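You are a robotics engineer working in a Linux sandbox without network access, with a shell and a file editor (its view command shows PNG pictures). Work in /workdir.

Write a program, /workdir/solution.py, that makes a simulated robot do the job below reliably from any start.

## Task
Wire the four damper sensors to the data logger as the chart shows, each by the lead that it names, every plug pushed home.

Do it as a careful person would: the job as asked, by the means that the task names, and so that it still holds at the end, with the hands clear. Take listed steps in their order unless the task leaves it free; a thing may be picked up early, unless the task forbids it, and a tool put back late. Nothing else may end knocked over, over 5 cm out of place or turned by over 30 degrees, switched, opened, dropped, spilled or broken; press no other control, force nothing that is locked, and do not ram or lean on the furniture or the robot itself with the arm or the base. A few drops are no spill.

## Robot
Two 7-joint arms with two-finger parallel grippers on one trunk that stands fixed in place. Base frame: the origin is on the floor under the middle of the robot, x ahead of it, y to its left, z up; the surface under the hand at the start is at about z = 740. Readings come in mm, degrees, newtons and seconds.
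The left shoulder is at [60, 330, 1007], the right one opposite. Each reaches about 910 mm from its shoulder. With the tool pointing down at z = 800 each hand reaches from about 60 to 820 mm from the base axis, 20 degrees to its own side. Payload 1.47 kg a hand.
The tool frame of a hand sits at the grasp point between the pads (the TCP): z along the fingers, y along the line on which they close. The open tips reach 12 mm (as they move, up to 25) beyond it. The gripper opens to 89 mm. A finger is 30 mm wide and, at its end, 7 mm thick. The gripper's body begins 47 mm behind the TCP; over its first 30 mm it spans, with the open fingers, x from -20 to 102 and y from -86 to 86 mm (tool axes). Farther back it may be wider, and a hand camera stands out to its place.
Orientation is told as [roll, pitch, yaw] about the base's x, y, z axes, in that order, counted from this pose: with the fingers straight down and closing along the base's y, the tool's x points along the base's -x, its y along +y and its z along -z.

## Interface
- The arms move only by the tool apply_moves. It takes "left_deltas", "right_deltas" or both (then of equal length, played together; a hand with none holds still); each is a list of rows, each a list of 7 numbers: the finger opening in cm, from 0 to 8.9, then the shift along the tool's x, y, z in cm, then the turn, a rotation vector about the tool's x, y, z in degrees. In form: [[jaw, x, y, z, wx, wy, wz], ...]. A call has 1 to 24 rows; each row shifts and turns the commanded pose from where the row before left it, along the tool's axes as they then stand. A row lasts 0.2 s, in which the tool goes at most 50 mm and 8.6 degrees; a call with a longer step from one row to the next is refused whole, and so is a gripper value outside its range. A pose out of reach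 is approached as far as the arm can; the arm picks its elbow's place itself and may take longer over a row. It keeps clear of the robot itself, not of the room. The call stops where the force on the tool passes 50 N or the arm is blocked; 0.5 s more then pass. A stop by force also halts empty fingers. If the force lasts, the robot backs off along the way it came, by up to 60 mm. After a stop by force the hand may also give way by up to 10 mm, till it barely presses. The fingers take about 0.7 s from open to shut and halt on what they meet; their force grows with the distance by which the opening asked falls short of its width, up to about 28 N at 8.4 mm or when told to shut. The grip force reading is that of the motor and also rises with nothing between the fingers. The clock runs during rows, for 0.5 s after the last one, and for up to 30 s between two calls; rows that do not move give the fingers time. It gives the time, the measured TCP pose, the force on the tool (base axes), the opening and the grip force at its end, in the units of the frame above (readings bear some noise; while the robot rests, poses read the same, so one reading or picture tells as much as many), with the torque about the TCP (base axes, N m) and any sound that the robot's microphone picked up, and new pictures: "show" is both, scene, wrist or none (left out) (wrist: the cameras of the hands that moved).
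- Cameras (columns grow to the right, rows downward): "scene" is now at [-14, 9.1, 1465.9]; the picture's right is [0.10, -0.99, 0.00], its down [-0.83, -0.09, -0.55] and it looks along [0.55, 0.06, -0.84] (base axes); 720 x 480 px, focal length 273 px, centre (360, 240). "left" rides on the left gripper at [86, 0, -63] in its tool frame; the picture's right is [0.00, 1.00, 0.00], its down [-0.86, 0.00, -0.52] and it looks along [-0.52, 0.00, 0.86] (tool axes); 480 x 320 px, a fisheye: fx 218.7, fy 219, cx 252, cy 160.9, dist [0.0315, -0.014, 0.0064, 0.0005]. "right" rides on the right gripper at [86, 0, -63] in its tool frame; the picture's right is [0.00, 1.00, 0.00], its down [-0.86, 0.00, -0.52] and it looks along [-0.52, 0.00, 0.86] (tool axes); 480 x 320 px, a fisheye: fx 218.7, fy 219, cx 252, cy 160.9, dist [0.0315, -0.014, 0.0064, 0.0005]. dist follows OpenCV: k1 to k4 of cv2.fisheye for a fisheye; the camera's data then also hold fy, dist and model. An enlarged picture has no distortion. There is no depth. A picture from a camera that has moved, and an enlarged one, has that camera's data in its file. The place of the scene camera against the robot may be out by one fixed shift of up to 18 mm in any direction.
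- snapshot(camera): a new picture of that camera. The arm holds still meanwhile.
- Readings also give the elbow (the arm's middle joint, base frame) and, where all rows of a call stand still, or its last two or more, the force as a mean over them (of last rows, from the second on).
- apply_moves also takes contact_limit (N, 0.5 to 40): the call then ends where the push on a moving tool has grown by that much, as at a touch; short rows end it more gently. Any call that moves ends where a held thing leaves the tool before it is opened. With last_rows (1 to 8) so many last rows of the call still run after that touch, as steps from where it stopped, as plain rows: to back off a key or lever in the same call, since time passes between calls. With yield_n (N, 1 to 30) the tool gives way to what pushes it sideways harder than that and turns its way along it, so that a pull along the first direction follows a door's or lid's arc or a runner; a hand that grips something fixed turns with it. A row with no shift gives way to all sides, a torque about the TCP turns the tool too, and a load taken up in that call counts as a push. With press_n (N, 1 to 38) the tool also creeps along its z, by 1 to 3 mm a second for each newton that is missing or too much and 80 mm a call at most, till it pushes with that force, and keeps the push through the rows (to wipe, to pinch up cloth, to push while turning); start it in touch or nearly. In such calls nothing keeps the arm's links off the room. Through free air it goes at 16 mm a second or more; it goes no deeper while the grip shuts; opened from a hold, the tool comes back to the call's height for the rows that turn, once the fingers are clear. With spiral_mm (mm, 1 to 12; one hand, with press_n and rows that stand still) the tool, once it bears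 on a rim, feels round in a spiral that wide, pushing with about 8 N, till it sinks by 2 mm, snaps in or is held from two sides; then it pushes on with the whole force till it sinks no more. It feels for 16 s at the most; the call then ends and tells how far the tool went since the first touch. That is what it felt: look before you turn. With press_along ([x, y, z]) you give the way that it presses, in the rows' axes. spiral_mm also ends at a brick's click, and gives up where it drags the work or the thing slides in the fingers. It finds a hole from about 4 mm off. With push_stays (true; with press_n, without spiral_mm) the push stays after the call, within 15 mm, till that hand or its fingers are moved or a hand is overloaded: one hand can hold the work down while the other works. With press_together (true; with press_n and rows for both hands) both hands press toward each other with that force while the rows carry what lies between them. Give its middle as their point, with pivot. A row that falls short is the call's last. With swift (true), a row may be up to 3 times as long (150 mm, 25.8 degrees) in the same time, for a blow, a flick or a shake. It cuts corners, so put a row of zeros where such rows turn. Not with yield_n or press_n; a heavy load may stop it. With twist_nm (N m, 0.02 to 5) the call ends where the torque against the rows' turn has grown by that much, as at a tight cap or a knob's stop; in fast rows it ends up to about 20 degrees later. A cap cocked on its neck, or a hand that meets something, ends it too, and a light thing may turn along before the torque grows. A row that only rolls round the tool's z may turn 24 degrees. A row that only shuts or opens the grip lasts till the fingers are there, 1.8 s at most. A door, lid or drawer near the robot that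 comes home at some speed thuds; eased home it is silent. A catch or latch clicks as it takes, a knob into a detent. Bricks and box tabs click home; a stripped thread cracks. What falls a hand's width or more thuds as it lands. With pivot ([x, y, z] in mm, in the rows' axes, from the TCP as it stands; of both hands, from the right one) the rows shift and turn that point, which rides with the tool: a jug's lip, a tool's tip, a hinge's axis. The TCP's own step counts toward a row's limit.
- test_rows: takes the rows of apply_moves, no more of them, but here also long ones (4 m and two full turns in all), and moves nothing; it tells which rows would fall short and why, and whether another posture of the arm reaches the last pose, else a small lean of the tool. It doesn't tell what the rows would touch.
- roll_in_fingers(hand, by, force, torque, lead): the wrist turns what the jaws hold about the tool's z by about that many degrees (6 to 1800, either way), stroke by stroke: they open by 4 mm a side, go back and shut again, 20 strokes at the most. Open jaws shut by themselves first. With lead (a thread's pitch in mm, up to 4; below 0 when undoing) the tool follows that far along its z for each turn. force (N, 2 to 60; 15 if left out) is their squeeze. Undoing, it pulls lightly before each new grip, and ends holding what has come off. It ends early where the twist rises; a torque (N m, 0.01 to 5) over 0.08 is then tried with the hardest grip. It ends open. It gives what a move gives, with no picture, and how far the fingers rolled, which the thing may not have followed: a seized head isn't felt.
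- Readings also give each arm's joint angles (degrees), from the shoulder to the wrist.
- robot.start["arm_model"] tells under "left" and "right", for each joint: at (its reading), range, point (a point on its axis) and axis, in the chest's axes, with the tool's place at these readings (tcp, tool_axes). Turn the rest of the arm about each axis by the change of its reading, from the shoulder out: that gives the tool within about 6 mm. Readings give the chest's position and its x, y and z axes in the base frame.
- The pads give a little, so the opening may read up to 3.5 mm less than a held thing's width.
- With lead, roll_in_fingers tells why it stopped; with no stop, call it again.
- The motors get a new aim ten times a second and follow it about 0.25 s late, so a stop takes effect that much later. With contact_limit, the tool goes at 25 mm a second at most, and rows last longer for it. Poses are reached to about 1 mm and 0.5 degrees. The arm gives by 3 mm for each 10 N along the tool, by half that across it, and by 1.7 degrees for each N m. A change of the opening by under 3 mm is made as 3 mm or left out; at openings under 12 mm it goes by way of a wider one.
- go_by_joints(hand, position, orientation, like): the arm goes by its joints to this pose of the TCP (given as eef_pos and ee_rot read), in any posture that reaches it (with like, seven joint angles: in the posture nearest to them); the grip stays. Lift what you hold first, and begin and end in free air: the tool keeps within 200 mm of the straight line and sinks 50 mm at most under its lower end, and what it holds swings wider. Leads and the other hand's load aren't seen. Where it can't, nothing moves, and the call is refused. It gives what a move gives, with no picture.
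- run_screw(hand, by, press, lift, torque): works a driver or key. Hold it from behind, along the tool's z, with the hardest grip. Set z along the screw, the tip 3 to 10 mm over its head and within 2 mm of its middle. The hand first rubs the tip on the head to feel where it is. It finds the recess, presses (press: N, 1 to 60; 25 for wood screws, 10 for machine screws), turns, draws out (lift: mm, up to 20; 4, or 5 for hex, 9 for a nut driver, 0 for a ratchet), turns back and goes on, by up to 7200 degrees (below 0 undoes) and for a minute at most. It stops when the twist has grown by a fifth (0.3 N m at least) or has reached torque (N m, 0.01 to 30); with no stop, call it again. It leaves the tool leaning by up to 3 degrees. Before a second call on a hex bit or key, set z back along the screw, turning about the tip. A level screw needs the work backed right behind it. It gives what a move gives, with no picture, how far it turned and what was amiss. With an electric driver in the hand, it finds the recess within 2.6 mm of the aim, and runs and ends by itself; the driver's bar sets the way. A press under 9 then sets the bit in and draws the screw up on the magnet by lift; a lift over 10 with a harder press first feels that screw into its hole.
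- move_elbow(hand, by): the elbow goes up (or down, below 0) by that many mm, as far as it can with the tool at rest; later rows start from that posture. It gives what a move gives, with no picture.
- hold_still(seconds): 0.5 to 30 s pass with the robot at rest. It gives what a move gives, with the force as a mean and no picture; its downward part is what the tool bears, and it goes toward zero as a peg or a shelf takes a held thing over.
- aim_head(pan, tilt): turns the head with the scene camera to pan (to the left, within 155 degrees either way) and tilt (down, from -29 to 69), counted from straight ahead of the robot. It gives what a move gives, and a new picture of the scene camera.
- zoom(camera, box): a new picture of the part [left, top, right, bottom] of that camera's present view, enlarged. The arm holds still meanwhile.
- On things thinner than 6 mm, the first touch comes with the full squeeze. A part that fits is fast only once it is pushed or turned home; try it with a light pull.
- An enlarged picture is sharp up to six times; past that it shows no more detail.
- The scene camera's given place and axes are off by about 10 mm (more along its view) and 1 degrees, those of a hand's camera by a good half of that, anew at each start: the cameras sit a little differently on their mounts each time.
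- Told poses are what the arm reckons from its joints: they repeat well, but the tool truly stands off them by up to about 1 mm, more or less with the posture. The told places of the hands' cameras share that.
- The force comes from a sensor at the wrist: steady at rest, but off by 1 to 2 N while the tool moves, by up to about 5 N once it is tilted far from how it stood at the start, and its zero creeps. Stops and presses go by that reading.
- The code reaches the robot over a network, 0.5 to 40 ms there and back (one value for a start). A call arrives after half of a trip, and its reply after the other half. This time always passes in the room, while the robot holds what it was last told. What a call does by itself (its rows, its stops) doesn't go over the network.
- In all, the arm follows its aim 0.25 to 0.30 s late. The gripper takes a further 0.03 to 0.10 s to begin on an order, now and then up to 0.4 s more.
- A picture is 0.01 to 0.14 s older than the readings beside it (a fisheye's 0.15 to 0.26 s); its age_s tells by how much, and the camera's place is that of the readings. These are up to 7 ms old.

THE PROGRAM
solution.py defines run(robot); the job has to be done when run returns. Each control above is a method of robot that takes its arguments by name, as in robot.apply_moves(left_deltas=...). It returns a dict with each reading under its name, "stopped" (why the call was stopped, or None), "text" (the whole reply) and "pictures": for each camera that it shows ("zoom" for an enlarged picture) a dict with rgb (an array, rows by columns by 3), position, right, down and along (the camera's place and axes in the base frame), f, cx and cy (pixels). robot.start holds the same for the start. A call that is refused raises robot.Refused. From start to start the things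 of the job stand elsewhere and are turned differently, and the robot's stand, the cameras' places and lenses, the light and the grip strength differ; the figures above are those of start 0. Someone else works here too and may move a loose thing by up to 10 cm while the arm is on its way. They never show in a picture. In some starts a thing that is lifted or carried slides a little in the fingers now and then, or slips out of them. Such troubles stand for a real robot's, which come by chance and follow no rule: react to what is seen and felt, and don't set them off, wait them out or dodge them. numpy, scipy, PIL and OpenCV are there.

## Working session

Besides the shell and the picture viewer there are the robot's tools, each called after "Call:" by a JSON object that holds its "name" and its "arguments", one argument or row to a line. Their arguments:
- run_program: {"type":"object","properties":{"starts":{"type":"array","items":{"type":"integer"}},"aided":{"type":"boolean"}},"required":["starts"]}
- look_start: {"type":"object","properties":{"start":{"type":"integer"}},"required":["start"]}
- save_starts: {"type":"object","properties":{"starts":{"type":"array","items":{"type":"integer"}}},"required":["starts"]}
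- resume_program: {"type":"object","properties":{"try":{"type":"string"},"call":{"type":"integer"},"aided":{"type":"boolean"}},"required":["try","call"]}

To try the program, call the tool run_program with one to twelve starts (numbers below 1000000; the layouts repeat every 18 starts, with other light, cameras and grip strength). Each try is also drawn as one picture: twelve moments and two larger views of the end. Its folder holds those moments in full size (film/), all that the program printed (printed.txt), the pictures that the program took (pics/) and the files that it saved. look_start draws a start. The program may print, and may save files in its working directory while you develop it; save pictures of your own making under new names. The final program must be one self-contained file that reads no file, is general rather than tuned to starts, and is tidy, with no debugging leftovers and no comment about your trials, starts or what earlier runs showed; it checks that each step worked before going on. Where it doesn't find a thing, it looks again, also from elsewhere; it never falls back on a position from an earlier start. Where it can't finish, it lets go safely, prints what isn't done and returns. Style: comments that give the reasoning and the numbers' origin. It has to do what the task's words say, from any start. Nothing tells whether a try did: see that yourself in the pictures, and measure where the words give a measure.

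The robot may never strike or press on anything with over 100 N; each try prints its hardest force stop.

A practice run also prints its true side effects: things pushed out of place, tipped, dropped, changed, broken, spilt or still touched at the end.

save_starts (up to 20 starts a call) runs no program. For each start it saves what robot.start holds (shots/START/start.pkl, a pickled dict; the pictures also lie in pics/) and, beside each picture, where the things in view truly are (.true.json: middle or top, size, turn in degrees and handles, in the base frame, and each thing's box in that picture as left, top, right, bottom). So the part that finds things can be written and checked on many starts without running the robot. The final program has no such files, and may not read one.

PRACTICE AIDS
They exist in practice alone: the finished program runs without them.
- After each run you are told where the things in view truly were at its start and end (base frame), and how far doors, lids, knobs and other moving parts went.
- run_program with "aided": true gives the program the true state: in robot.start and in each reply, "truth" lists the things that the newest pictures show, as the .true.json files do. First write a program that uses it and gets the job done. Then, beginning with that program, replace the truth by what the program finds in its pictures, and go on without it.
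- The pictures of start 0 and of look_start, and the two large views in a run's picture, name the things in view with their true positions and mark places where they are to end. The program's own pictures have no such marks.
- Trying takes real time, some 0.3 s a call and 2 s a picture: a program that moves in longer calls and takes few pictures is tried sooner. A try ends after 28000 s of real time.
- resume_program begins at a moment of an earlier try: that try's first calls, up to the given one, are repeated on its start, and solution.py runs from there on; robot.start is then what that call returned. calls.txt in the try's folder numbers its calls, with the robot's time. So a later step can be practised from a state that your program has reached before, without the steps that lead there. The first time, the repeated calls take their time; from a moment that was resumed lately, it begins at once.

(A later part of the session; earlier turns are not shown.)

```bash
cd /workdir; cat src/e_grasp.py; sed -n 1,330p src/f_job.py
```

```text
# -------------------------------------------------------------------- grasps

GRIP_DEPTH = TIP - 6        # of a plug's axis in the tool: the tips then end 1.5 mm over the bench
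GRIP_S = -7.0               # along the plug; when it is home, the fingers stand 9 mm off the box
LEAN = 12                   # the most that still brings the tips past the axis of a plug on the bench
LEAST_X = 260               # nearer to the trunk the wrist does not bend enough to point straight down


class Grasp:
    """A way of taking a plug from above, with its pin pointing away from the camera.

    The fingers stand `s` along the plug, open by `jaw`, and end `gap` over
    the floor.  They may lean sideways, and stand askew by `twist`, as they
    square the plug when they shut.  With a `sweep` (along and across the
    plug) they come down that far off, and brush other leads aside on their
    way in.
    """

    def __init__(self, plug, floor, s=GRIP_S, jaw=WIDE_JAW, lean=0, twist=0, gap=1.4, sweep=(0, 0)):
        self.plug, self.s, self.jaw, self.sweep = plug, s, jaw + 0.55 * abs(twist), sweep
        # Slopes under 5 degrees and heights under 2.5 mm are within the error of measuring.
        self.angles = (lean, np.clip(plug.pitch, -30, 30) * (abs(plug.pitch) > 5), plug.yaw + twist)
        self.axes = tool_axes(*self.angles)
        self.centre, down = plug.at(s), self.axes[:, 2]
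        if plug.middle[2] < floor + BODY_WIDTH / 2 + 2.5:
            self.centre[2] = floor + BODY_WIDTH / 2
        outline = gripper_outline(self.jaw) @ self.axes.T
        lowest = outline[:, 2].min()
        too_low = floor + gap - (self.centre[2] - GRIP_DEPTH * down[2] + lowest)
        self.position = self.centre - (GRIP_DEPTH + max(too_low, 0)) * down
        self.path = [self.position]
        if sweep[1]:                        # just over the plug's top, and so under the middle of a cable on it
            self.path.insert(0, self.position + (self.centre[2] + BODY_WIDTH / 2 + 1.2 - self.position[2] - lowest) * Z)
        if any(sweep):
            self.path.insert(0, self.path[0] + sweep[0] * heading(plug.yaw) + sweep[1] * heading(plug.yaw + 90))
        self.outline = np.vstack([place + outline for place in self.path])

    @property
    def kind(self):
        return tuple(np.sign(self.sweep))

    @property
    def poses(self):
        """From above the leads down to the plug."""
        first = self.path[0] + (TIP - 6 + self.centre[2] + 55 - self.path[0][2]) * -self.axes[:, 2]
        return [(place, self.angles) for place in (first, *self.path)]

    def bite(self, position):
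        """How far the tips reach past the plug's axis, with the tool at a position."""
        return (position - self.centre) @ self.axes[:, 2] + TIP

    def obstruction(self, obstacles):
        """The weight of the obstacles under or between the fingertips, where these come down."""
        along, across, weight = obstacles.T
        return weight[(np.abs(along - self.s - self.sweep[0]) < FINGER_HALF_WIDTH + 3)
                      & (np.abs(across - self.sweep[1]) < self.jaw / 2 + FINGER_THICKNESS + 0.5)].sum()


def obstacles_round(plug, plan, plugs, raised):
    """Rows of (along, across, weight) for what lies round a plug.

    The weight is an area in mm2, scaled by how likely the thing stands in the
    way: the tips pass over a cable on the bench, but not over one that
    crosses the plug, nor always over those of the `raised` colours.
    """
    ways = np.column_stack([heading(plug.yaw), heading(plug.yaw + 90)])
    rows = []
    for colour, mask in plan.masks.items():
        flat = (plan.points[mask > 0] - plug.middle) @ ways
        flat = flat[(np.abs(flat) < 75).all(axis=1) & ((colour != plug.colour) | (np.abs(flat[:, 1]) > 13))]
        crossing = np.sum((np.abs(flat - [BODY_MIDDLE, 0]) < [17, 4]).all(axis=1)) * plan.step ** 2 > 10
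        weight = 1 if crossing else 0.4 if colour in raised else 0.1
        rows.append(np.column_stack([flat, np.full(len(flat), weight * plan.step ** 2)]))
    for other in plugs:
        if other.colour != plug.colour or np.linalg.norm(other.middle - plug.middle) > 12:
            body = other.placed(np.array([(s, y, 0) for s in range(-22, 25, 4) for y in (-6, 0, 6) if s < 17 or not y]))
            rows.append(np.column_stack([(body - plug.middle) @ ways, np.full(len(body), 40)]))
    return np.vstack(rows)


def grasps_for(plug, floor, obstacles, twist, failed):
    """All ways of taking a plug, the most promising first; `failed` are the kinds that did not work."""
    sweeps = [(0, 0), *((along, 0) for along in (20, 30, 40, 50)),
              *((0, side * across) for side in (-1, 1) for across in (20, 28, 36))]
    options = []
    for (s, lean, jaw, sweep) in product((GRIP_S, -11, -4), (0, LEAN, -LEAN), (WIDE_JAW, NARROW_JAW), sweeps):
        grasp = Grasp(plug, floor, s, jaw, lean, twist, sweep=sweep)
        if any(sweep) or grasp.obstruction(obstacles) > 0.6:        # the tips then stay over cables on the bench
            grasp = Grasp(plug, floor, s, jaw, lean, twist, CABLE_WIDTH + 0.9, sweep)
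        bite = grasp.bite(grasp.position)
        # Each departure from the plain grasp has its price, in mm2 of obstacles.
        cost = (grasp.obstruction(obstacles) + (20 + 0.3 * np.abs(sweep).sum()) * any(sweep)
                + 150 * failed.count(grasp.kind) + 3 * (s != GRIP_S) + 2 * (jaw != WIDE_JAW) + abs(lean) + 6 * (6 - bite))
        if bite > -2:
            options.append((cost, grasp))
        grasp.cost = cost  #DBG
    return [grasp for _, grasp in sorted(options, key=lambda option: option[0])]


# ------------------------------------------------------------------- the job

class Job:
    def __init__(self, robot):
        self.link = Link(robot)
        self.hands = [Hand(self.link, side) for side in ("left", "right")]
        self.scene = self.rig = self.plan = None
        self.scene_fix = np.zeros(6)
        self.colour_of = {}             # socket: colour of the lead that belongs in it
        self.mouths = {}                # socket: the hand that served it, and where that hand saw its mouth
        self.entered = set()            # sockets with their plug in them
        self.home = {}                  # those in which it is home: the plug as the scene camera then saw it
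        self.failures = dict.fromkeys(range(len(SOCKET_Y)), 0)
        self.failed_grasps = {socket: [] for socket in self.failures}

    # ---- getting to know the place

    def overview(self, point, half_width):
        return View(self.link.zoom("scene", self.scene.box(point, half_width)), self.scene_fix)

    def prepare(self):
        # Another aim of the head gives another view, should the first not do.
        for pan, tilt in ((0, 50), (0, 42), (10, 52), (-10, 52)):
            try:
                for hand in self.hands:
                    hand.park()
                self.scene_fix = np.zeros(6)
                self.scene = View(self.link.call("aim_head", pan=pan, tilt=tilt)["pictures"]["scene"])
                return self.study_rig()
            except Trouble as trouble:
                print("looking again:", trouble)
        raise Trouble("the rig and its chart could not be made out")

    def study_rig(self):
        guess = find_logger(self.overview(np.array([540, 0, SOCKET_Z]), 540))
        fronts = [self.overview(guess + y * Y, 190) for y in (280, 0, -280)]
        seen = find_sockets(fronts, guess)
        # The chart stands on the bench behind the rig and is 420 wide.
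        wiring = read_chart(self.overview(guess + 250 * X + 165 * Z, 420), fronts, seen)
        self.colour_of = {socket: colour for colour, pair in wiring.items() for socket in pair}
        for colour, (sensor, channel) in wiring.items():
            print(f"{colour} lead: sensor {SENSORS.index(sensor) + 1} from the left to CH {CHANNELS.index(channel) + 1}")
        ends = [self.measure_socket(hand, seen[k]) for hand, k in zip(self.hands, (0, -1))]
        if abs(np.linalg.norm(ends[0] - ends[1]) - np.ptp(SOCKET_Y)) > 10:
            raise Trouble("the outer sockets are not where they seemed to be")
        self.rig = Rig(*ends)
        self.scene_fix = camera_fix(fronts[1], self.rig.sockets, fronts[1].project(seen), 12, 1)
        self.scene = self.scene.fixed(self.scene_fix)
        print("    rig", self.rig.middle.round(1), round(self.rig.yaw, 2), np.linalg.norm(ends[0] - ends[1]).round(1), "scene fix", self.scene_fix.round(1))  #DBG

    def measure_socket(self, hand, rough):
        """The scene camera may be out by 25 mm, so a hand camera looks at the socket from near by."""
        hand.calibrate([rough - (140 + 20 * k) * X - 60 * k * hand.outward * Y + 75 * Z for k in (2, 1, 0)])
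        hand.move((rough - 85 * X + 60 * Z, (0, 0, 0)))
        view = hand.look(rough, 45)
        # A socket has its true size only on the right plane; its known height then tells the place.
        guesses = [rough + offset * X for offset in range(-24, 25, 12)]
        for reach in (40, 4):
            socket = find_socket(view, guesses, X, reach)
            print("      socket score %.2f" % self_score[0], socket)  #DBG
            if socket is None:
                raise Trouble("a socket is not where it seemed to be")
            guesses = [view.slide_to(socket, SOCKET_Z * Z)]
        hand.park()
        return guesses[0]

    def bench(self, y):
        """The middle of the free bench at a distance to the left, at the height of a plug that lies there."""
        return self.rig.middle - 130 * self.rig.inward + y * Y + (TABLE_Z + BODY_WIDTH / 2 - SOCKET_Z) * Z

    def open_sockets(self, colour):
        return [k for k in sorted(self.colour_of) if self.colour_of[k] == colour and k not in self.entered]

    def survey(self):
        """Check that the plugs put in are still in; gives the loose plugs, as many as are wanted."""
        self.plan = Plan([self.overview(self.bench(y), 320) for y in (270, -270)], self.bench(0), 600, 290, 1.0)
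        for socket in self.mouths:
            seated = self.rig.seated(self.colour_of[socket], socket)
            plug, match = fit_plug([self.plan.view_of(seated.middle)], seated, (3, 1.5, 0.3, 1, 1, 2), (0.6, 0.2))
            print("      in %d: %.2f" % (socket, match), (plug.middle - seated.middle).round(1))  #DBG
            self.entered.discard(socket)
            if match > 0.35:
                self.entered.add(socket)
            if socket in self.home:
                self.home[socket] = self.home[socket] or plug
                if match <= 0.35 or (self.home[socket].middle - plug.middle) @ self.rig.inward > 2:
                    print(f"the plug in socket {socket + 1} seems to have been pulled")
                    del self.home[socket]
        return self.wanted(self.plan.plugs(self.rig, [colour for colour in HUES if self.open_sockets(colour)]))

    def wanted(self, plugs):
        """The first plugs of each colour that its open sockets call for, none of them twice."""
        kept = []
        for plug in plugs:
            like = [other for other in kept if other.colour == plug.colour]
            if len(like) < len(self.open_sockets(plug.colour)) and all(
                    np.linalg.norm(other.middle - plug.middle) > 20 for other in like):
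                kept.append(plug)
                self.note("loose", plug)  #DBG
        return kept

    def search(self):
        """Look for the plugs that the scene camera misses with the hands' cameras."""
        found = []
        for hand in self.hands:
            hand.jaw = 89.0
            for y in (420, 130):
                middle = self.bench(y * hand.outward)
                hand.move((middle + 240 * Z, (0, 0, 90 * hand.outward)), within=10)
                found += Plan([hand.look(middle, 200)], middle, 200, 200, 1.0).plugs(self.rig)
            hand.park()
        return self.wanted(found)

    def note(self, text, plug):  #DBG
        T = [t for t in self.link.truth if t["name"] == plug.colour + " plug"]  #DBG
        t = min(T, key=lambda t: np.linalg.norm(t["centre"] - plug.middle)) if T else None  #DBG
        err = "err %s tilt %s" % ((plug.middle - t["centre"]).round(1), t.get("tilt")) if T else ""  #DBG
        print("      %s %s" % (text, plug.colour), plug.middle.round(1), "d %.0f yaw %.0f pitch %.1f" % (-self.rig.depth(plug.middle), plug.yaw, plug.pitch), err)  #DBG

    # ---- choosing what to do next

    def lack_of_room(self, grasp):
        """How much farther from the rig the gripper would have to be, with 3 mm to spare."""
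        return self.rig.intrusion(grasp.outline, self.entered) + 3

    def cramped(self, plug):
        """How far a plug has to be drawn out before it can be taken, with 4 mm for the error of its place."""
        floor = self.rig.floor_under(plug.middle)
        return max(min(self.lack_of_room(Grasp(plug, floor, jaw=NARROW_JAW, lean=lean)) for lean in (0, LEAN, -LEAN)) + 4, 0)

    def obstacles(self, plug, plan, plugs):
        return obstacles_round(plug, plan, plugs, {self.colour_of[socket] for socket in self.entered})

    def cost(self, plug, socket, loose):
        """What speaks against dealing with this plug next."""
        rig, others = self.rig, [other for other in loose if other is not plug]
        cost = 300 * self.failures[socket] - 0.2 * rig.depth(plug.middle)
        if self.cramped(plug):
            # It is slid out first, unless it would run into a plug that can go before.
            return cost - 200 + 500 * any(abs((other.middle - plug.middle) @ rig.left) < 45
                                          and -110 < rig.depth(other.middle) < rig.depth(plug.middle) for other in others)
        # A plugged cable sweeps out by some 200 mm in a quarter turn: toward the middle from
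        # a sensor, and from the logger toward where it lay.  Plugs there had better go first.
        side = -np.sign(SOCKET_Y[socket]) if socket in SENSORS else np.sign((plug.middle - rig.middle) @ rig.left)
        turn = np.linspace(0, np.pi / 2, 20)[:, None]
        cable = rig.sockets[socket] - (25 + 180 * np.sin(turn)) * rig.inward + 130 * side * (1 - np.cos(turn)) * rig.left
        for other in others:
            distance = np.linalg.norm((cable - other.at(BODY_MIDDLE))[:, :2], axis=1).min()
            cost += ramp(distance, 85, 45) * (700 if self.cramped(other) else 250 if rig.depth(other.middle) > -120 else 150)
            # An end that would drag the lead's other end along is the worse one to begin with.
            cost += 60 * (other.colour == plug.colour and np.linalg.norm(other.middle - rig.sockets[socket]) > LEAD_SPAN)
        plain = Grasp(plug, rig.floor_under(plug.middle), jaw=NARROW_JAW)
        return cost + min(plain.obstruction(self.obstacles(plug, self.plan, loose)), 200)

    def choose(self, loose):
        """The loose plug to deal with next and its socket, or None."""
        options = []
        for colour in HUES:
            sockets = self.open_sockets(colour)
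            plugs = sorted((plug for plug in loose if plug.colour == colour), key=lambda plug: -plug.middle[1])
            if len(plugs) == 1:         # the nearer socket, if the lead's other end is not in sight
                sockets.sort(key=lambda k: np.linalg.norm(self.rig.sockets[k] - plugs[0].middle))
            options += [(plug, socket) for plug, socket in zip(plugs, sockets) if self.failures[socket] < MOST_FAILURES]
        print("      costs", [(p.colour[0], k, int(self.cost(p, k, loose))) for p, k in options])  #DBG
        return min(options, key=lambda option: self.cost(*option, loose), default=None)

    def reaches(self, hand, grasp, socket):
        at_socket = (self.rig.sockets[socket] - 20 * self.rig.inward + GRIP_DEPTH * Z, (0, 0, self.rig.yaw))
        return hand.reaches(*grasp.poses, grasp.poses[0], at_socket)

    def hand_for(self, plug, socket):
        """The hand that has to turn least, of those that reach both plug and socket, and the twist that it needs."""
        floor, y = self.rig.floor_under(plug.middle), self.rig.sockets[socket][1]
        hands = sorted(self.hands, key=lambda hand: abs(hand.unwound(plug.yaw)) - 0.2 * hand.outward * y)
        for twist, hand, lean in product((0, 20, 40), hands, (0, LEAN, -LEAN)):
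            if self.reaches(hand, Grasp(plug, floor, lean=lean, twist=twist * hand.outward), socket):
                return hand, twist * hand.outward
        raise Trouble(f"no hand reaches the {plug.colour} plug")

    # ---- taking a plug

    def inspect(self, hand, plug, yaw):
        """The plug's exact pose from two views 60 mm apart, and the obstacles round it."""
        height = self.rig.floor_under(plug.middle) + TRAVEL_Z - TABLE_Z
        # The step is across the camera's view, so the fingers never hide the plug.
        aside = 60 * heading(yaw + 90)
        aside *= np.sign(aside @ ([400, 250 * hand.outward, 0] - plug.middle)) or 1
        hand.jaw, views, seen = WIDE_JAW, [], []
        for offset in (aside, 0):
            place = np.append(plug.at(BODY_MIDDLE)[:2], height) + offset
            hand.move(*hand.rise(height), (np.maximum(place, [LEAST_X, -np.inf, 0]), (0, 0, yaw)))
            views.append(hand.look(plug.middle, 70))
            plan = Plan(views[-1:], plug.middle, 72, 72, 0.5)
            plugs = plan.plugs(self.rig)
            # A plug that other leads cut up is still found by starting from where it was.
            mine = [other for other in plugs if other.colour == plug.colour] or [
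                fit for fit, match in [fit_plug(views[-1:], plug, (6, 6, 1, 3, 3, 15))] if match > 0.35]
            if not mine:
                raise Trouble(f"the {plug.colour} plug is no longer where it was")
            plug = min(mine, key=lambda other: np.linalg.norm(other.middle - plug.middle))
            seen.append(plug)
        # The two lines of sight cross at the plug's true height.
        rays = [unit(plug.middle - view.eye) for plug, view in zip(seen, views)]
        reach = np.linalg.lstsq(np.column_stack([rays[0], -rays[1]]), views[1].eye - views[0].eye, rcond=None)[0]
        plug, match = fit_plug(views, Plug(plug.colour, views[1].eye + reach[1] * rays[1], plug.axes), (2, 2, 2, 8, 10, 4))
        self.note("stereo %.2f" % match, plug)  #DBG
        if match < 0.35:
            raise Trouble(f"the {plug.colour} plug could not be measured")
        return plug, self.obstacles(plug, plan, [other for other in plugs if other is not seen[-1]])

    def slide(self, hand, plug, distance):
        """Draw a plug out from the boxes under the shut fingertips, pressing lightly on its top.

        Facing the boxes the gripper is only 20 mm deep, so it gets at plugs
        that lie too near them to be taken.  The plug rolls, and so follows by
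        some 0.6 of the way; the stroke ends before the fingers run off it.
        """
        rig, angles, body = self.rig, (0, 0, self.rig.yaw), plug.at(BODY_MIDDLE)
        place = body + min(8, -23 - rig.depth(body)) * rig.inward
        stroke = min(distance / 0.6, max((FINGER_HALF_WIDTH + (place - body) @ rig.inward) / 0.4, 20))
        top = np.append(place[:2], max(body[2], TABLE_Z + BODY_WIDTH / 2) + BODY_WIDTH / 2 + TIP)
        hand.jaw = 0.0
        hand.move((np.append(place[:2], TRAVEL_Z), angles), (top + 42 * Z, angles))      # still over any plug in a socket
        if not hand.feel((top - 5 * Z, angles)) or hand.position[2] > top[2] + 7:
            raise Trouble(f"the fingers did not come down on the {plug.colour} plug")
        print("    slide %.0f" % stroke, "touch %.1f" % (hand.position[2] - top[2]))  #DBG
        count = int(np.ceil(stroke / 5))
        hand.play([hand.row(-rig.inward * stroke / count @ hand.axes)] * count, press_n=3)
        hand.shift(16 * Z)
        return Plug(plug.colour, plug.middle - 0.6 * stroke * rig.inward, plug.axes)

    def make_room(self, plug):
        """Slide a plug out until the gripper has room to take it."""
        hand = self.hands[int(plug.middle[1] < 0)]
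        try:
            for stroke in range(5):
                plug, _ = self.inspect(hand, plug, self.rig.yaw)
                if stroke and not self.cramped(plug):
                    return
                plug = self.slide(hand, plug, self.cramped(plug) + 16)      # room enough to stand upright
            raise Trouble(f"the {plug.colour} plug does not come away from the boxes")
        finally:
            self.let_go(hand)

    def take(self, hand, plug, socket, twist):
        """Grip a plug by the flats of its body, and lift it."""
        plug, obstacles = self.inspect(hand, plug, plug.yaw + twist)
        floor, colour = self.rig.floor_under(plug.middle), plug.colour
        roomy = [grasp for grasp in grasps_for(plug, floor, obstacles, twist, self.failed_grasps[socket])
                 if self.lack_of_room(grasp) <= 0]
        # Reach hangs mostly on the lean, so the best few of each lean are tried.
        tried = [grasp for k, grasp in enumerate(roomy) if sum(other.angles == grasp.angles for other in roomy[:k]) < 3]
        grasp = next((grasp for grasp in tried if self.reaches(hand, grasp, socket)), None)
        if grasp is None:
            self.slide(hand, plug, 20)
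            raise Trouble(f"there was no room to take the {colour} plug")
        print("    grasp s", grasp.s, "jaw", grasp.jaw, "sweep", grasp.sweep, "bite %.1f" % grasp.bite(grasp.position), "in way %.0f (plain %.0f)" % (grasp.obstruction(obstacles), Grasp(plug, floor).obstruction(obstacles)), "lack %.0f" % self.lack_of_room(grasp), np.round(grasp.angles))  #DBG
        self.failed_grasps[socket].append(grasp.kind)
        hand.jaw, down = grasp.jaw, grasp.axes[:, 2]
        above, *path = grasp.poses
        hand.move(above, (path[0][0] - 26 * down, grasp.angles), within=1.5)
        # Cables give way to 6 N; the bench and another plug do not.
        if hand.feel(*path, limit=6):
            print("    met something", hand.read("contact_force"), (hand.position - grasp.position).round(1))  #DBG
            hand.shift(-1 * down)
        off = (hand.position - grasp.position) @ grasp.axes
        if grasp.bite(hand.position) < -2 or np.abs(off[:2]).max() > 3:
            raise Trouble(f"something lies in the way of the {colour} plug")
        width = hand.grip(0.0)
        print("    gripped", width, "bite %.1f" % grasp.bite(hand.position), hand.read("finger_force"))  #DBG
        # Across its bevels the body is 17.7 wide; a cable pinched as well would make it 19.3.
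        if not BODY_WIDTH - 1.6 < width < BODY_WIDTH + 3:
            hand.grip(grasp.jaw)
            raise Trouble(f"the {colour} plug is not gripped cleanly")
        # The fingers have drawn the plug to their middle and squared it.
        hand.load = Plug(colour, np.array([grasp.s, 0, TIP - grasp.bite(hand.position)]), tool_axes(0, 0, 0))
        hand.move((hand.position - 30 * down, grasp.angles),
                  (np.append(hand.position[:2], floor + TRAVEL_Z - TABLE_Z) - 25 * down * [1, 1, 0], grasp.angles), pace=25)
        if self.measure_load(hand)[1] > 0.2:
            raise Trouble(f"another lead has come along with the {colour} plug")
        self.failed_grasps[socket].pop()

    # ---- plugging it in

    def measure_load(self, hand):
        """Find the held plug in the fingers; gives the picture and the share of the plug that other leads hide."""
        plug, view = hand.plug, hand.look(hand.position + hand.axes @ [-10, 0, GRIP_DEPTH], 36)
        plug, match = fit_plug([view], plug, (5, 0.5, 3, 1, 10, 1))
        covered = Outline(view, plug, 6).covered(plug)
        if not hand.holding or match < 0.25:
            self.note("held %.2f" % match, plug)  #DBG
            raise Trouble(f"the {plug.colour} plug has slipped")
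        hand.plug = fit_edges(view, plug)
        self.note("held %.2f cov %.2f %s (%.1f)" % (match, covered, hand.load.middle.round(1), plug.pitch), hand.plug)  #DBG
        return view, covered

    def levelling(self, hand):
        """The tool's orientation that holds the plug level and square to the boxes."""
        pitch = -Plug(None, None, tool_axes(0, 0, 0) @ hand.load.axes).pitch
        pitch *= abs(pitch) > 2.5           # less is within the error of measuring, and does no harm
        # The fingers must clear the box up to its top, and still hold 10 mm of the body.
        gap = PIN_TIP - PIN_LENGTH - hand.load.middle[0] - FINGER_HALF_WIDTH
        if gap - (BOX_TOP - SOCKET_Z) * max(np.sin(np.radians(pitch)), 0) < 1.5 or gap > 22 or pitch < -25:
            raise Trouble(f"the {hand.load.colour} plug has shifted too far in the fingers")
        return 0, pitch, self.rig.yaw

    def insert(self, hand, socket):
        inward, hole, colour = self.rig.inward, self.rig.sockets[socket], hand.load.colour
        place, angles = hand.for_tip(hole - 40 * inward, self.levelling(hand))
        hand.move((np.append(place[:2], TRAVEL_Z), angles), pace=30)
        print("    carried", hand.read("contact_force"), hand.read("gripper_width"))  #DBG
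        for _ in range(4):
            if not hand.holding:
                raise Trouble(f"the {colour} plug has slipped out")
            # With the pin on the box 8 mm under the socket, the camera sees both,
            # in one plane: their offset is then free of the camera's errors.
            angles, under = self.levelling(hand), hole - 8 * Z
            hand.move(hand.for_tip(under - 25 * inward, angles), hand.for_tip(under - 11 * inward, angles), pace=25)
            touched = hand.feel(hand.for_tip(under + 15 * inward, angles))
            hand.play([hand.row()])
            view, _ = self.measure_load(hand)
            tip = hand.plug.at(PIN_TIP)
            mouth = find_socket(view, [view.slide_to(hole, tip, inward)], inward, 9) if touched else None
            print("    touched", touched, hand.read("contact_force"), "tip", (tip - hole).round(1), "mouth", None if mouth is None else (mouth - hole).round(1), "%.2f" % self_score[0])  #DBG
            hand.shift(-4 * inward)
            if not touched:
                continue
            if mouth is None:               # hidden by a lead: the spiral will have to find it
```

```bash
cd /workdir; sed -n 330,500p src/f_job.py; cat ev.sh; cat heldpics.py; cat surveys.py; cat t8.py
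```

```text
            if mouth is None:               # hidden by a lead: the spiral will have to find it
                mouth = view.slide_to(hole, tip, inward)
            self.mouths[socket] = hand, mouth
            hand.move(hand.for_tip(mouth - 4 * inward, self.levelling(hand)), pace=10, within=0.8)
            hand.tare()
            level = hand.angles
            snapped = self.push(hand, socket, level, 3, 36)
            if self.depth_in(hand, socket) < 2:
                reply = hand.play([hand.row()], press_n=9, spiral_mm=6, press_along=[float(c) for c in inward @ hand.axes])
                print("    spiral %.1f" % self.depth_in(hand, socket), (hand.plug.at(PIN_TIP) - mouth).round(1), hand.angles, reply["text"][:160])  #DBG
                snapped = self.push(hand, socket, level, 3, 36) or "snap" in str(reply.get("heard"))
            if self.judge(hand, socket, snapped):
                return
            hand.shift(-10 * inward)
        raise Trouble(f"the {colour} plug does not find its socket")

    def depth_in(self, hand, socket):
        return (hand.plug.at(PIN_TIP) - self.mouths[socket][1]) @ self.rig.inward

    def push(self, hand, socket, level, stride, most):
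        """Push straight on, by `stride` mm at a time and up to `most` N; tells whether the plug snapped in.

        The arm gives by 0.5 mm and 0.07 degrees for each N, so its aim has to
        run well ahead of it, and is steered by what is measured.  The pin meets
        a rising force, snaps in 1 or 2 mm before the end and then goes no farther.
        """
        inward, aim, aim_axes = self.rig.inward, hand.position, hand.axes
        depth, snapped = self.depth_in(hand, socket), False
        step = (stride + max(-depth, 0)) * inward
        for _ in range(24):
            turn = Rotation.from_matrix(hand.axes.T @ tool_axes(*level))
            reply = hand.play([hand.row(step @ aim_axes, turn.as_rotvec(degrees=True))])
            aim, aim_axes = aim + step, aim_axes @ turn.as_matrix()
            before, depth, force = depth, self.depth_in(hand, socket), hand.force
            thrust = -force @ inward
            halted = depth - before < 0.7 and thrust > 20 and snapped
            missed = depth < 1.2 and thrust > 9
            snapped = snapped or "snap" in str(reply.get("heard"))
            print("      push %.1f" % depth, force.round(1), (hand.plug.at(PIN_TIP) - self.mouths[socket][1])[1:].round(1), "%.1f" % hand.angles[1], reply.get("heard") or "", reply["stopped"] or "")  #DBG
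            # Travel far past the pin's length means that the fingers slip along the plug.
            if reply["stopped"] or halted or missed or thrust > most or depth > PIN_LENGTH + 3:
                break
            # Giving way to the side force keeps the pin from jamming; under load the arm also sags.
            step = stride * inward + (force + thrust * inward) * [0.15, 0.15, 0.25] + 0.15 * stride * (thrust > 5) * Z
        if not reply["stopped"]:            # the load comes off, or the arm would spring on when the fingers open
            rest = hand.position + 0.5 * inward, hand.angles
            hand.play(hand.rows([rest], 8, start=(aim, tool_angles(aim_axes))) + [hand.row()])
        return snapped

    def judge(self, hand, socket, snapped):
        """Note how far in the held plug is, by the camera, as it may have slipped; tells whether it is in."""
        if self.depth_in(hand, socket) > 2:
            self.entered.add(socket)
        self.measure_load(hand)
        depth = self.depth_in(hand, socket)
        print("    judged %.1f" % depth, "snap", snapped, hand.read("contact_force"))  #DBG
        if depth < 2:
            self.entered.discard(socket)
        elif depth > PIN_LENGTH - (2 if snapped else 0.7):
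            self.home[socket] = None
        return socket in self.entered

    def press_home(self, socket):
        """Push a plug that is in its socket, but not home, from behind its body, where the fingers cannot slip."""
        (hand, mouth), rig = self.mouths[socket], self.rig
        plug = Plug(self.colour_of[socket], mouth - (PIN_TIP - 8) * rig.inward, turned(0, 0, rig.yaw))
        angles = (0, 0, rig.yaw)
        try:
            hand.jaw = WIDE_JAW
            hand.move((np.append(plug.at(-35)[:2], TRAVEL_Z), angles), (plug.at(-25) + 45 * Z, angles))
            plug, match = fit_plug([hand.look(plug.middle, 40)], plug, (4, 1.5, 0.3, 1, 3, 3))
            self.note("sticking %.2f" % match, plug)  #DBG
            if match < 0.35:
                raise Trouble(f"the {plug.colour} plug is not in its socket")
            place = plug.at(-16 - FINGER_HALF_WIDTH) + GRIP_DEPTH * Z
            hand.move((place + 25 * Z, angles), within=1)
            hand.tare()
            hand.feel((place, angles), limit=6)
            width = hand.grip(0.0)
            print("    boot", width, (hand.position - place).round(1), hand.read("contact_force"))  #DBG
            if width < CABLE_WIDTH:
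                raise Trouble(f"the {plug.colour} plug is not gripped")
            hand.plug = plug
            snapped = self.push(hand, socket, angles, 2, 42)
            plug, match = fit_plug([hand.look(plug.middle, 40)], hand.plug, (3, 1, 0.3, 1, 3, 3))
            depth = (plug.at(PIN_TIP) - mouth) @ rig.inward
            print("    pressed %.1f" % depth, "match %.2f" % match, "snap", snapped)  #DBG
            if depth > PIN_LENGTH - (2.5 if snapped else 1.2):
                self.home[socket] = None
        finally:
            hand.grip(WIDE_JAW)
            hand.park()

    def lay_down(self, hand):
        """Put the held plug on the clearest bit of bench near by, well out from the boxes."""
        points = self.plan.points
        room = cv2.distanceTransform(1 - self.plan.leads, cv2.DIST_L2, 5) * self.plan.step
        fit = np.minimum(room, 40) - 0.15 * np.linalg.norm(points - hand.position, axis=2)
        fit[(np.abs(self.rig.depth(points) + 165) > 45) | (points[..., 0] < LEAST_X)] = -np.inf
        place = points[peak(fit)] + GRIP_DEPTH * Z
        angles = (0, 0, hand.outward * max(hand.outward * hand.angles[2], 30))
        back = hand.position - max(self.rig.depth(hand.position) + 60, 0) * self.rig.inward
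        hand.move((back, hand.angles), (np.append(back[:2], max(back[2], TRAVEL_Z)), hand.angles),
                  (np.append(place[:2], TRAVEL_Z), angles), (place + 30 * Z, angles), pace=30)
        hand.feel((place, angles))

    def let_go(self, hand, socket=None):
        """Leave a held plug in its socket or on the bench, and park the hand."""
        if hand.jaw == 0:
            try:                            # after a slip the fingers may still hold the boot or the cable
                if hand.read("gripper_width") > 1 and socket not in self.entered:
                    self.lay_down(hand)
            finally:
                hand.grip(WIDE_JAW)
        hand.park()

    def connect(self, plug, socket):
        hand, twist = self.hand_for(plug, socket)
        try:
            self.take(hand, plug, socket, twist)
            self.insert(hand, socket)
        finally:
            self.let_go(hand, socket)

    def wire(self):
        """One step at a time, each after a new look at the bench: the leads move each other."""
        for _ in range(60):
            loose = self.survey()
            print("  t", self.link.now["time_s"], "entered", sorted(self.entered), "home", sorted(self.home))  #DBG
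            if len(self.home) == len(SOCKET_Y): return  #DBG
            if self.link.now["time_s"] > 900: return  #DBG
            unsure = [k for k in self.entered if k not in self.home and self.failures[k] < MOST_FAILURES]
            socket = None
            try:
                if unsure:
                    socket = unsure[0]
                    print("  pressing", socket)  #DBG
                    self.failures[socket] += 1
                    self.press_home(socket)
                    continue
                if len(self.entered) == len(SOCKET_Y):
                    return
                plug, socket = self.choose(loose) or self.choose(self.search()) or (None, None)
                if plug is None:
                    return
                if self.cramped(plug):
                    print("  sliding out", plug.colour, socket)  #DBG
                    self.make_room(plug)
                else:
                    print("  taking", plug.colour, socket)  #DBG
                    self.connect(plug, socket)
            except Trouble as trouble:
                print("trying again:", trouble)
                if socket is None:
                    raise
                self.failures[socket] += 1


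def run(robot):
    job = Job(robot)
    try:
        job.prepare()
        job.wire()
    except Trouble as trouble:
        print("stopped:", trouble)
    for socket in range(len(SOCKET_Y)):
        if socket not in job.home:
            print(f"not done: socket {socket + 1} from the left has no plug pushed home")
    if len(job.home) == len(SOCKET_Y):
        print("all four leads are plugged in and pushed home")
#!/bin/bash
grep -v "seen \[\|loose \|  in [0-9]\|push [-0-9]\|held \|carried\|socket score\|lead: \|touched True\|  costs" $1/printed.txt | cut -c1-${2:-150}
"""list in-hand pictures of runs"""
import json,glob,numpy as np,re
def held(d):
    fs=[f[:-5] for f in sorted(glob.glob(d+'/pics/*_zoom.json'),key=lambda f:int(f.split('/')[-1].split('_')[0]))]
    js=[(f,json.load(open(f+'.json'))) for f in fs]
    js=[(f,j) for f,j in js if j['position'][2]<1200][8:]
    fmax=[j['f'] for f,j in js]
    return js
if __name__=='__main__':
    import sys
    print([(f.split('/')[-1][:3],int(j['f']),int(j['position'][2])) for f,j in held(sys.argv[1])])
"""montage of the scene surveys of a run, flattened"""
import sys,json,glob
from cal import pic
from core import *
from m import montage
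d=sys.argv[1]; cols=int(sys.argv[2]) if len(sys.argv)>2 else 3
fs=[f[:-5] for f in sorted(glob.glob(d+'/pics/*_zoom.json'),key=lambda f:int(f.split('/')[-1].split('_')[0]))]
sc=[f for f in fs if json.load(open(f+'.json'))['position'][2]>1300][5:]
import re
t=open(d+'/printed.txt').read(); m=re.search(r'rig \[ *([-\d.]+) +([-\d.]+)',t); x,y=float(m[1]),float(m[2])
ims=[]
for a,b in zip(sc[::2],sc[1::2]):
    im=(flatten([View(pic(a)),View(pic(b))],sheet(np.array([x-110,y,747.5]),-Y,-X,480,200,2))*255).astype(np.uint8)[...,::-1].copy()
    cv2.putText(im,a.split('/')[-1][:-5],(3,18),0,.6,(255,255,255),2); ims.append(im)
if len(sys.argv)>3: ims=[ims[int(k)] for k in sys.argv[3:]]
montage(ims[:18],'v/a.png',cols)
from core import *
import core,pickle,time,io,contextlib
np.set_printoptions(precision=1,suppress=True,linewidth=170)
for s in range(18):
    pic,o,T=pickle.load(open(f'sv/{s}/002_over.pkl','rb')); v=View(pic)
    tiles=[View(pickle.load(open(f'sv/{s}/00{i}_rig.pkl','rb'))[0]) for i in (3,4,5)]
    S=find_sockets(tiles,find_logger(v)); rig=Rig(S[0],S[-1])
    j=Job.__new__(Job); j.rig=rig; j.entered=set(); j.failures=dict.fromkeys(range(8),0)
    j.colour_of={0:'yellow',3:'yellow',1:'blue',5:'blue',6:'green',2:'green',7:'red',4:'red'}
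    j.plan=Plan([v],np.array([rig.middle[0]-120,0,747.5]),600,300,1.0)
    with contextlib.redirect_stdout(io.StringIO()): P=j.plan.plugs(rig)
    t=time.time(); print(s,end=''); p,k=j.choose(P); t1=time.time()-t
    out=[]
    for p in P:
        t=time.time(); ob=j.obstacles(p,j.plan,P); G=[g for g in grasps_for(p,rig.floor_under(p.middle),ob,0,[]) if j.lack_of_room(g)<=0]
        if j.cramped(p): out.append('%s%.0f:slide%.0f'%(p.colour[0],-rig.depth(p.middle),j.cramped(p)))
        elif G[0].cost>1: g=G[0]; out.append('%s%.0f:s%d j%d l%d %s c%.0f'%(p.colour[0],-rig.depth(p.middle),g.s,g.jaw,g.angles[0],g.sweep,g.cost))
    print('         ',' | '.join(out),'%.2f %.2f'%(t1,time.time()-t))
```

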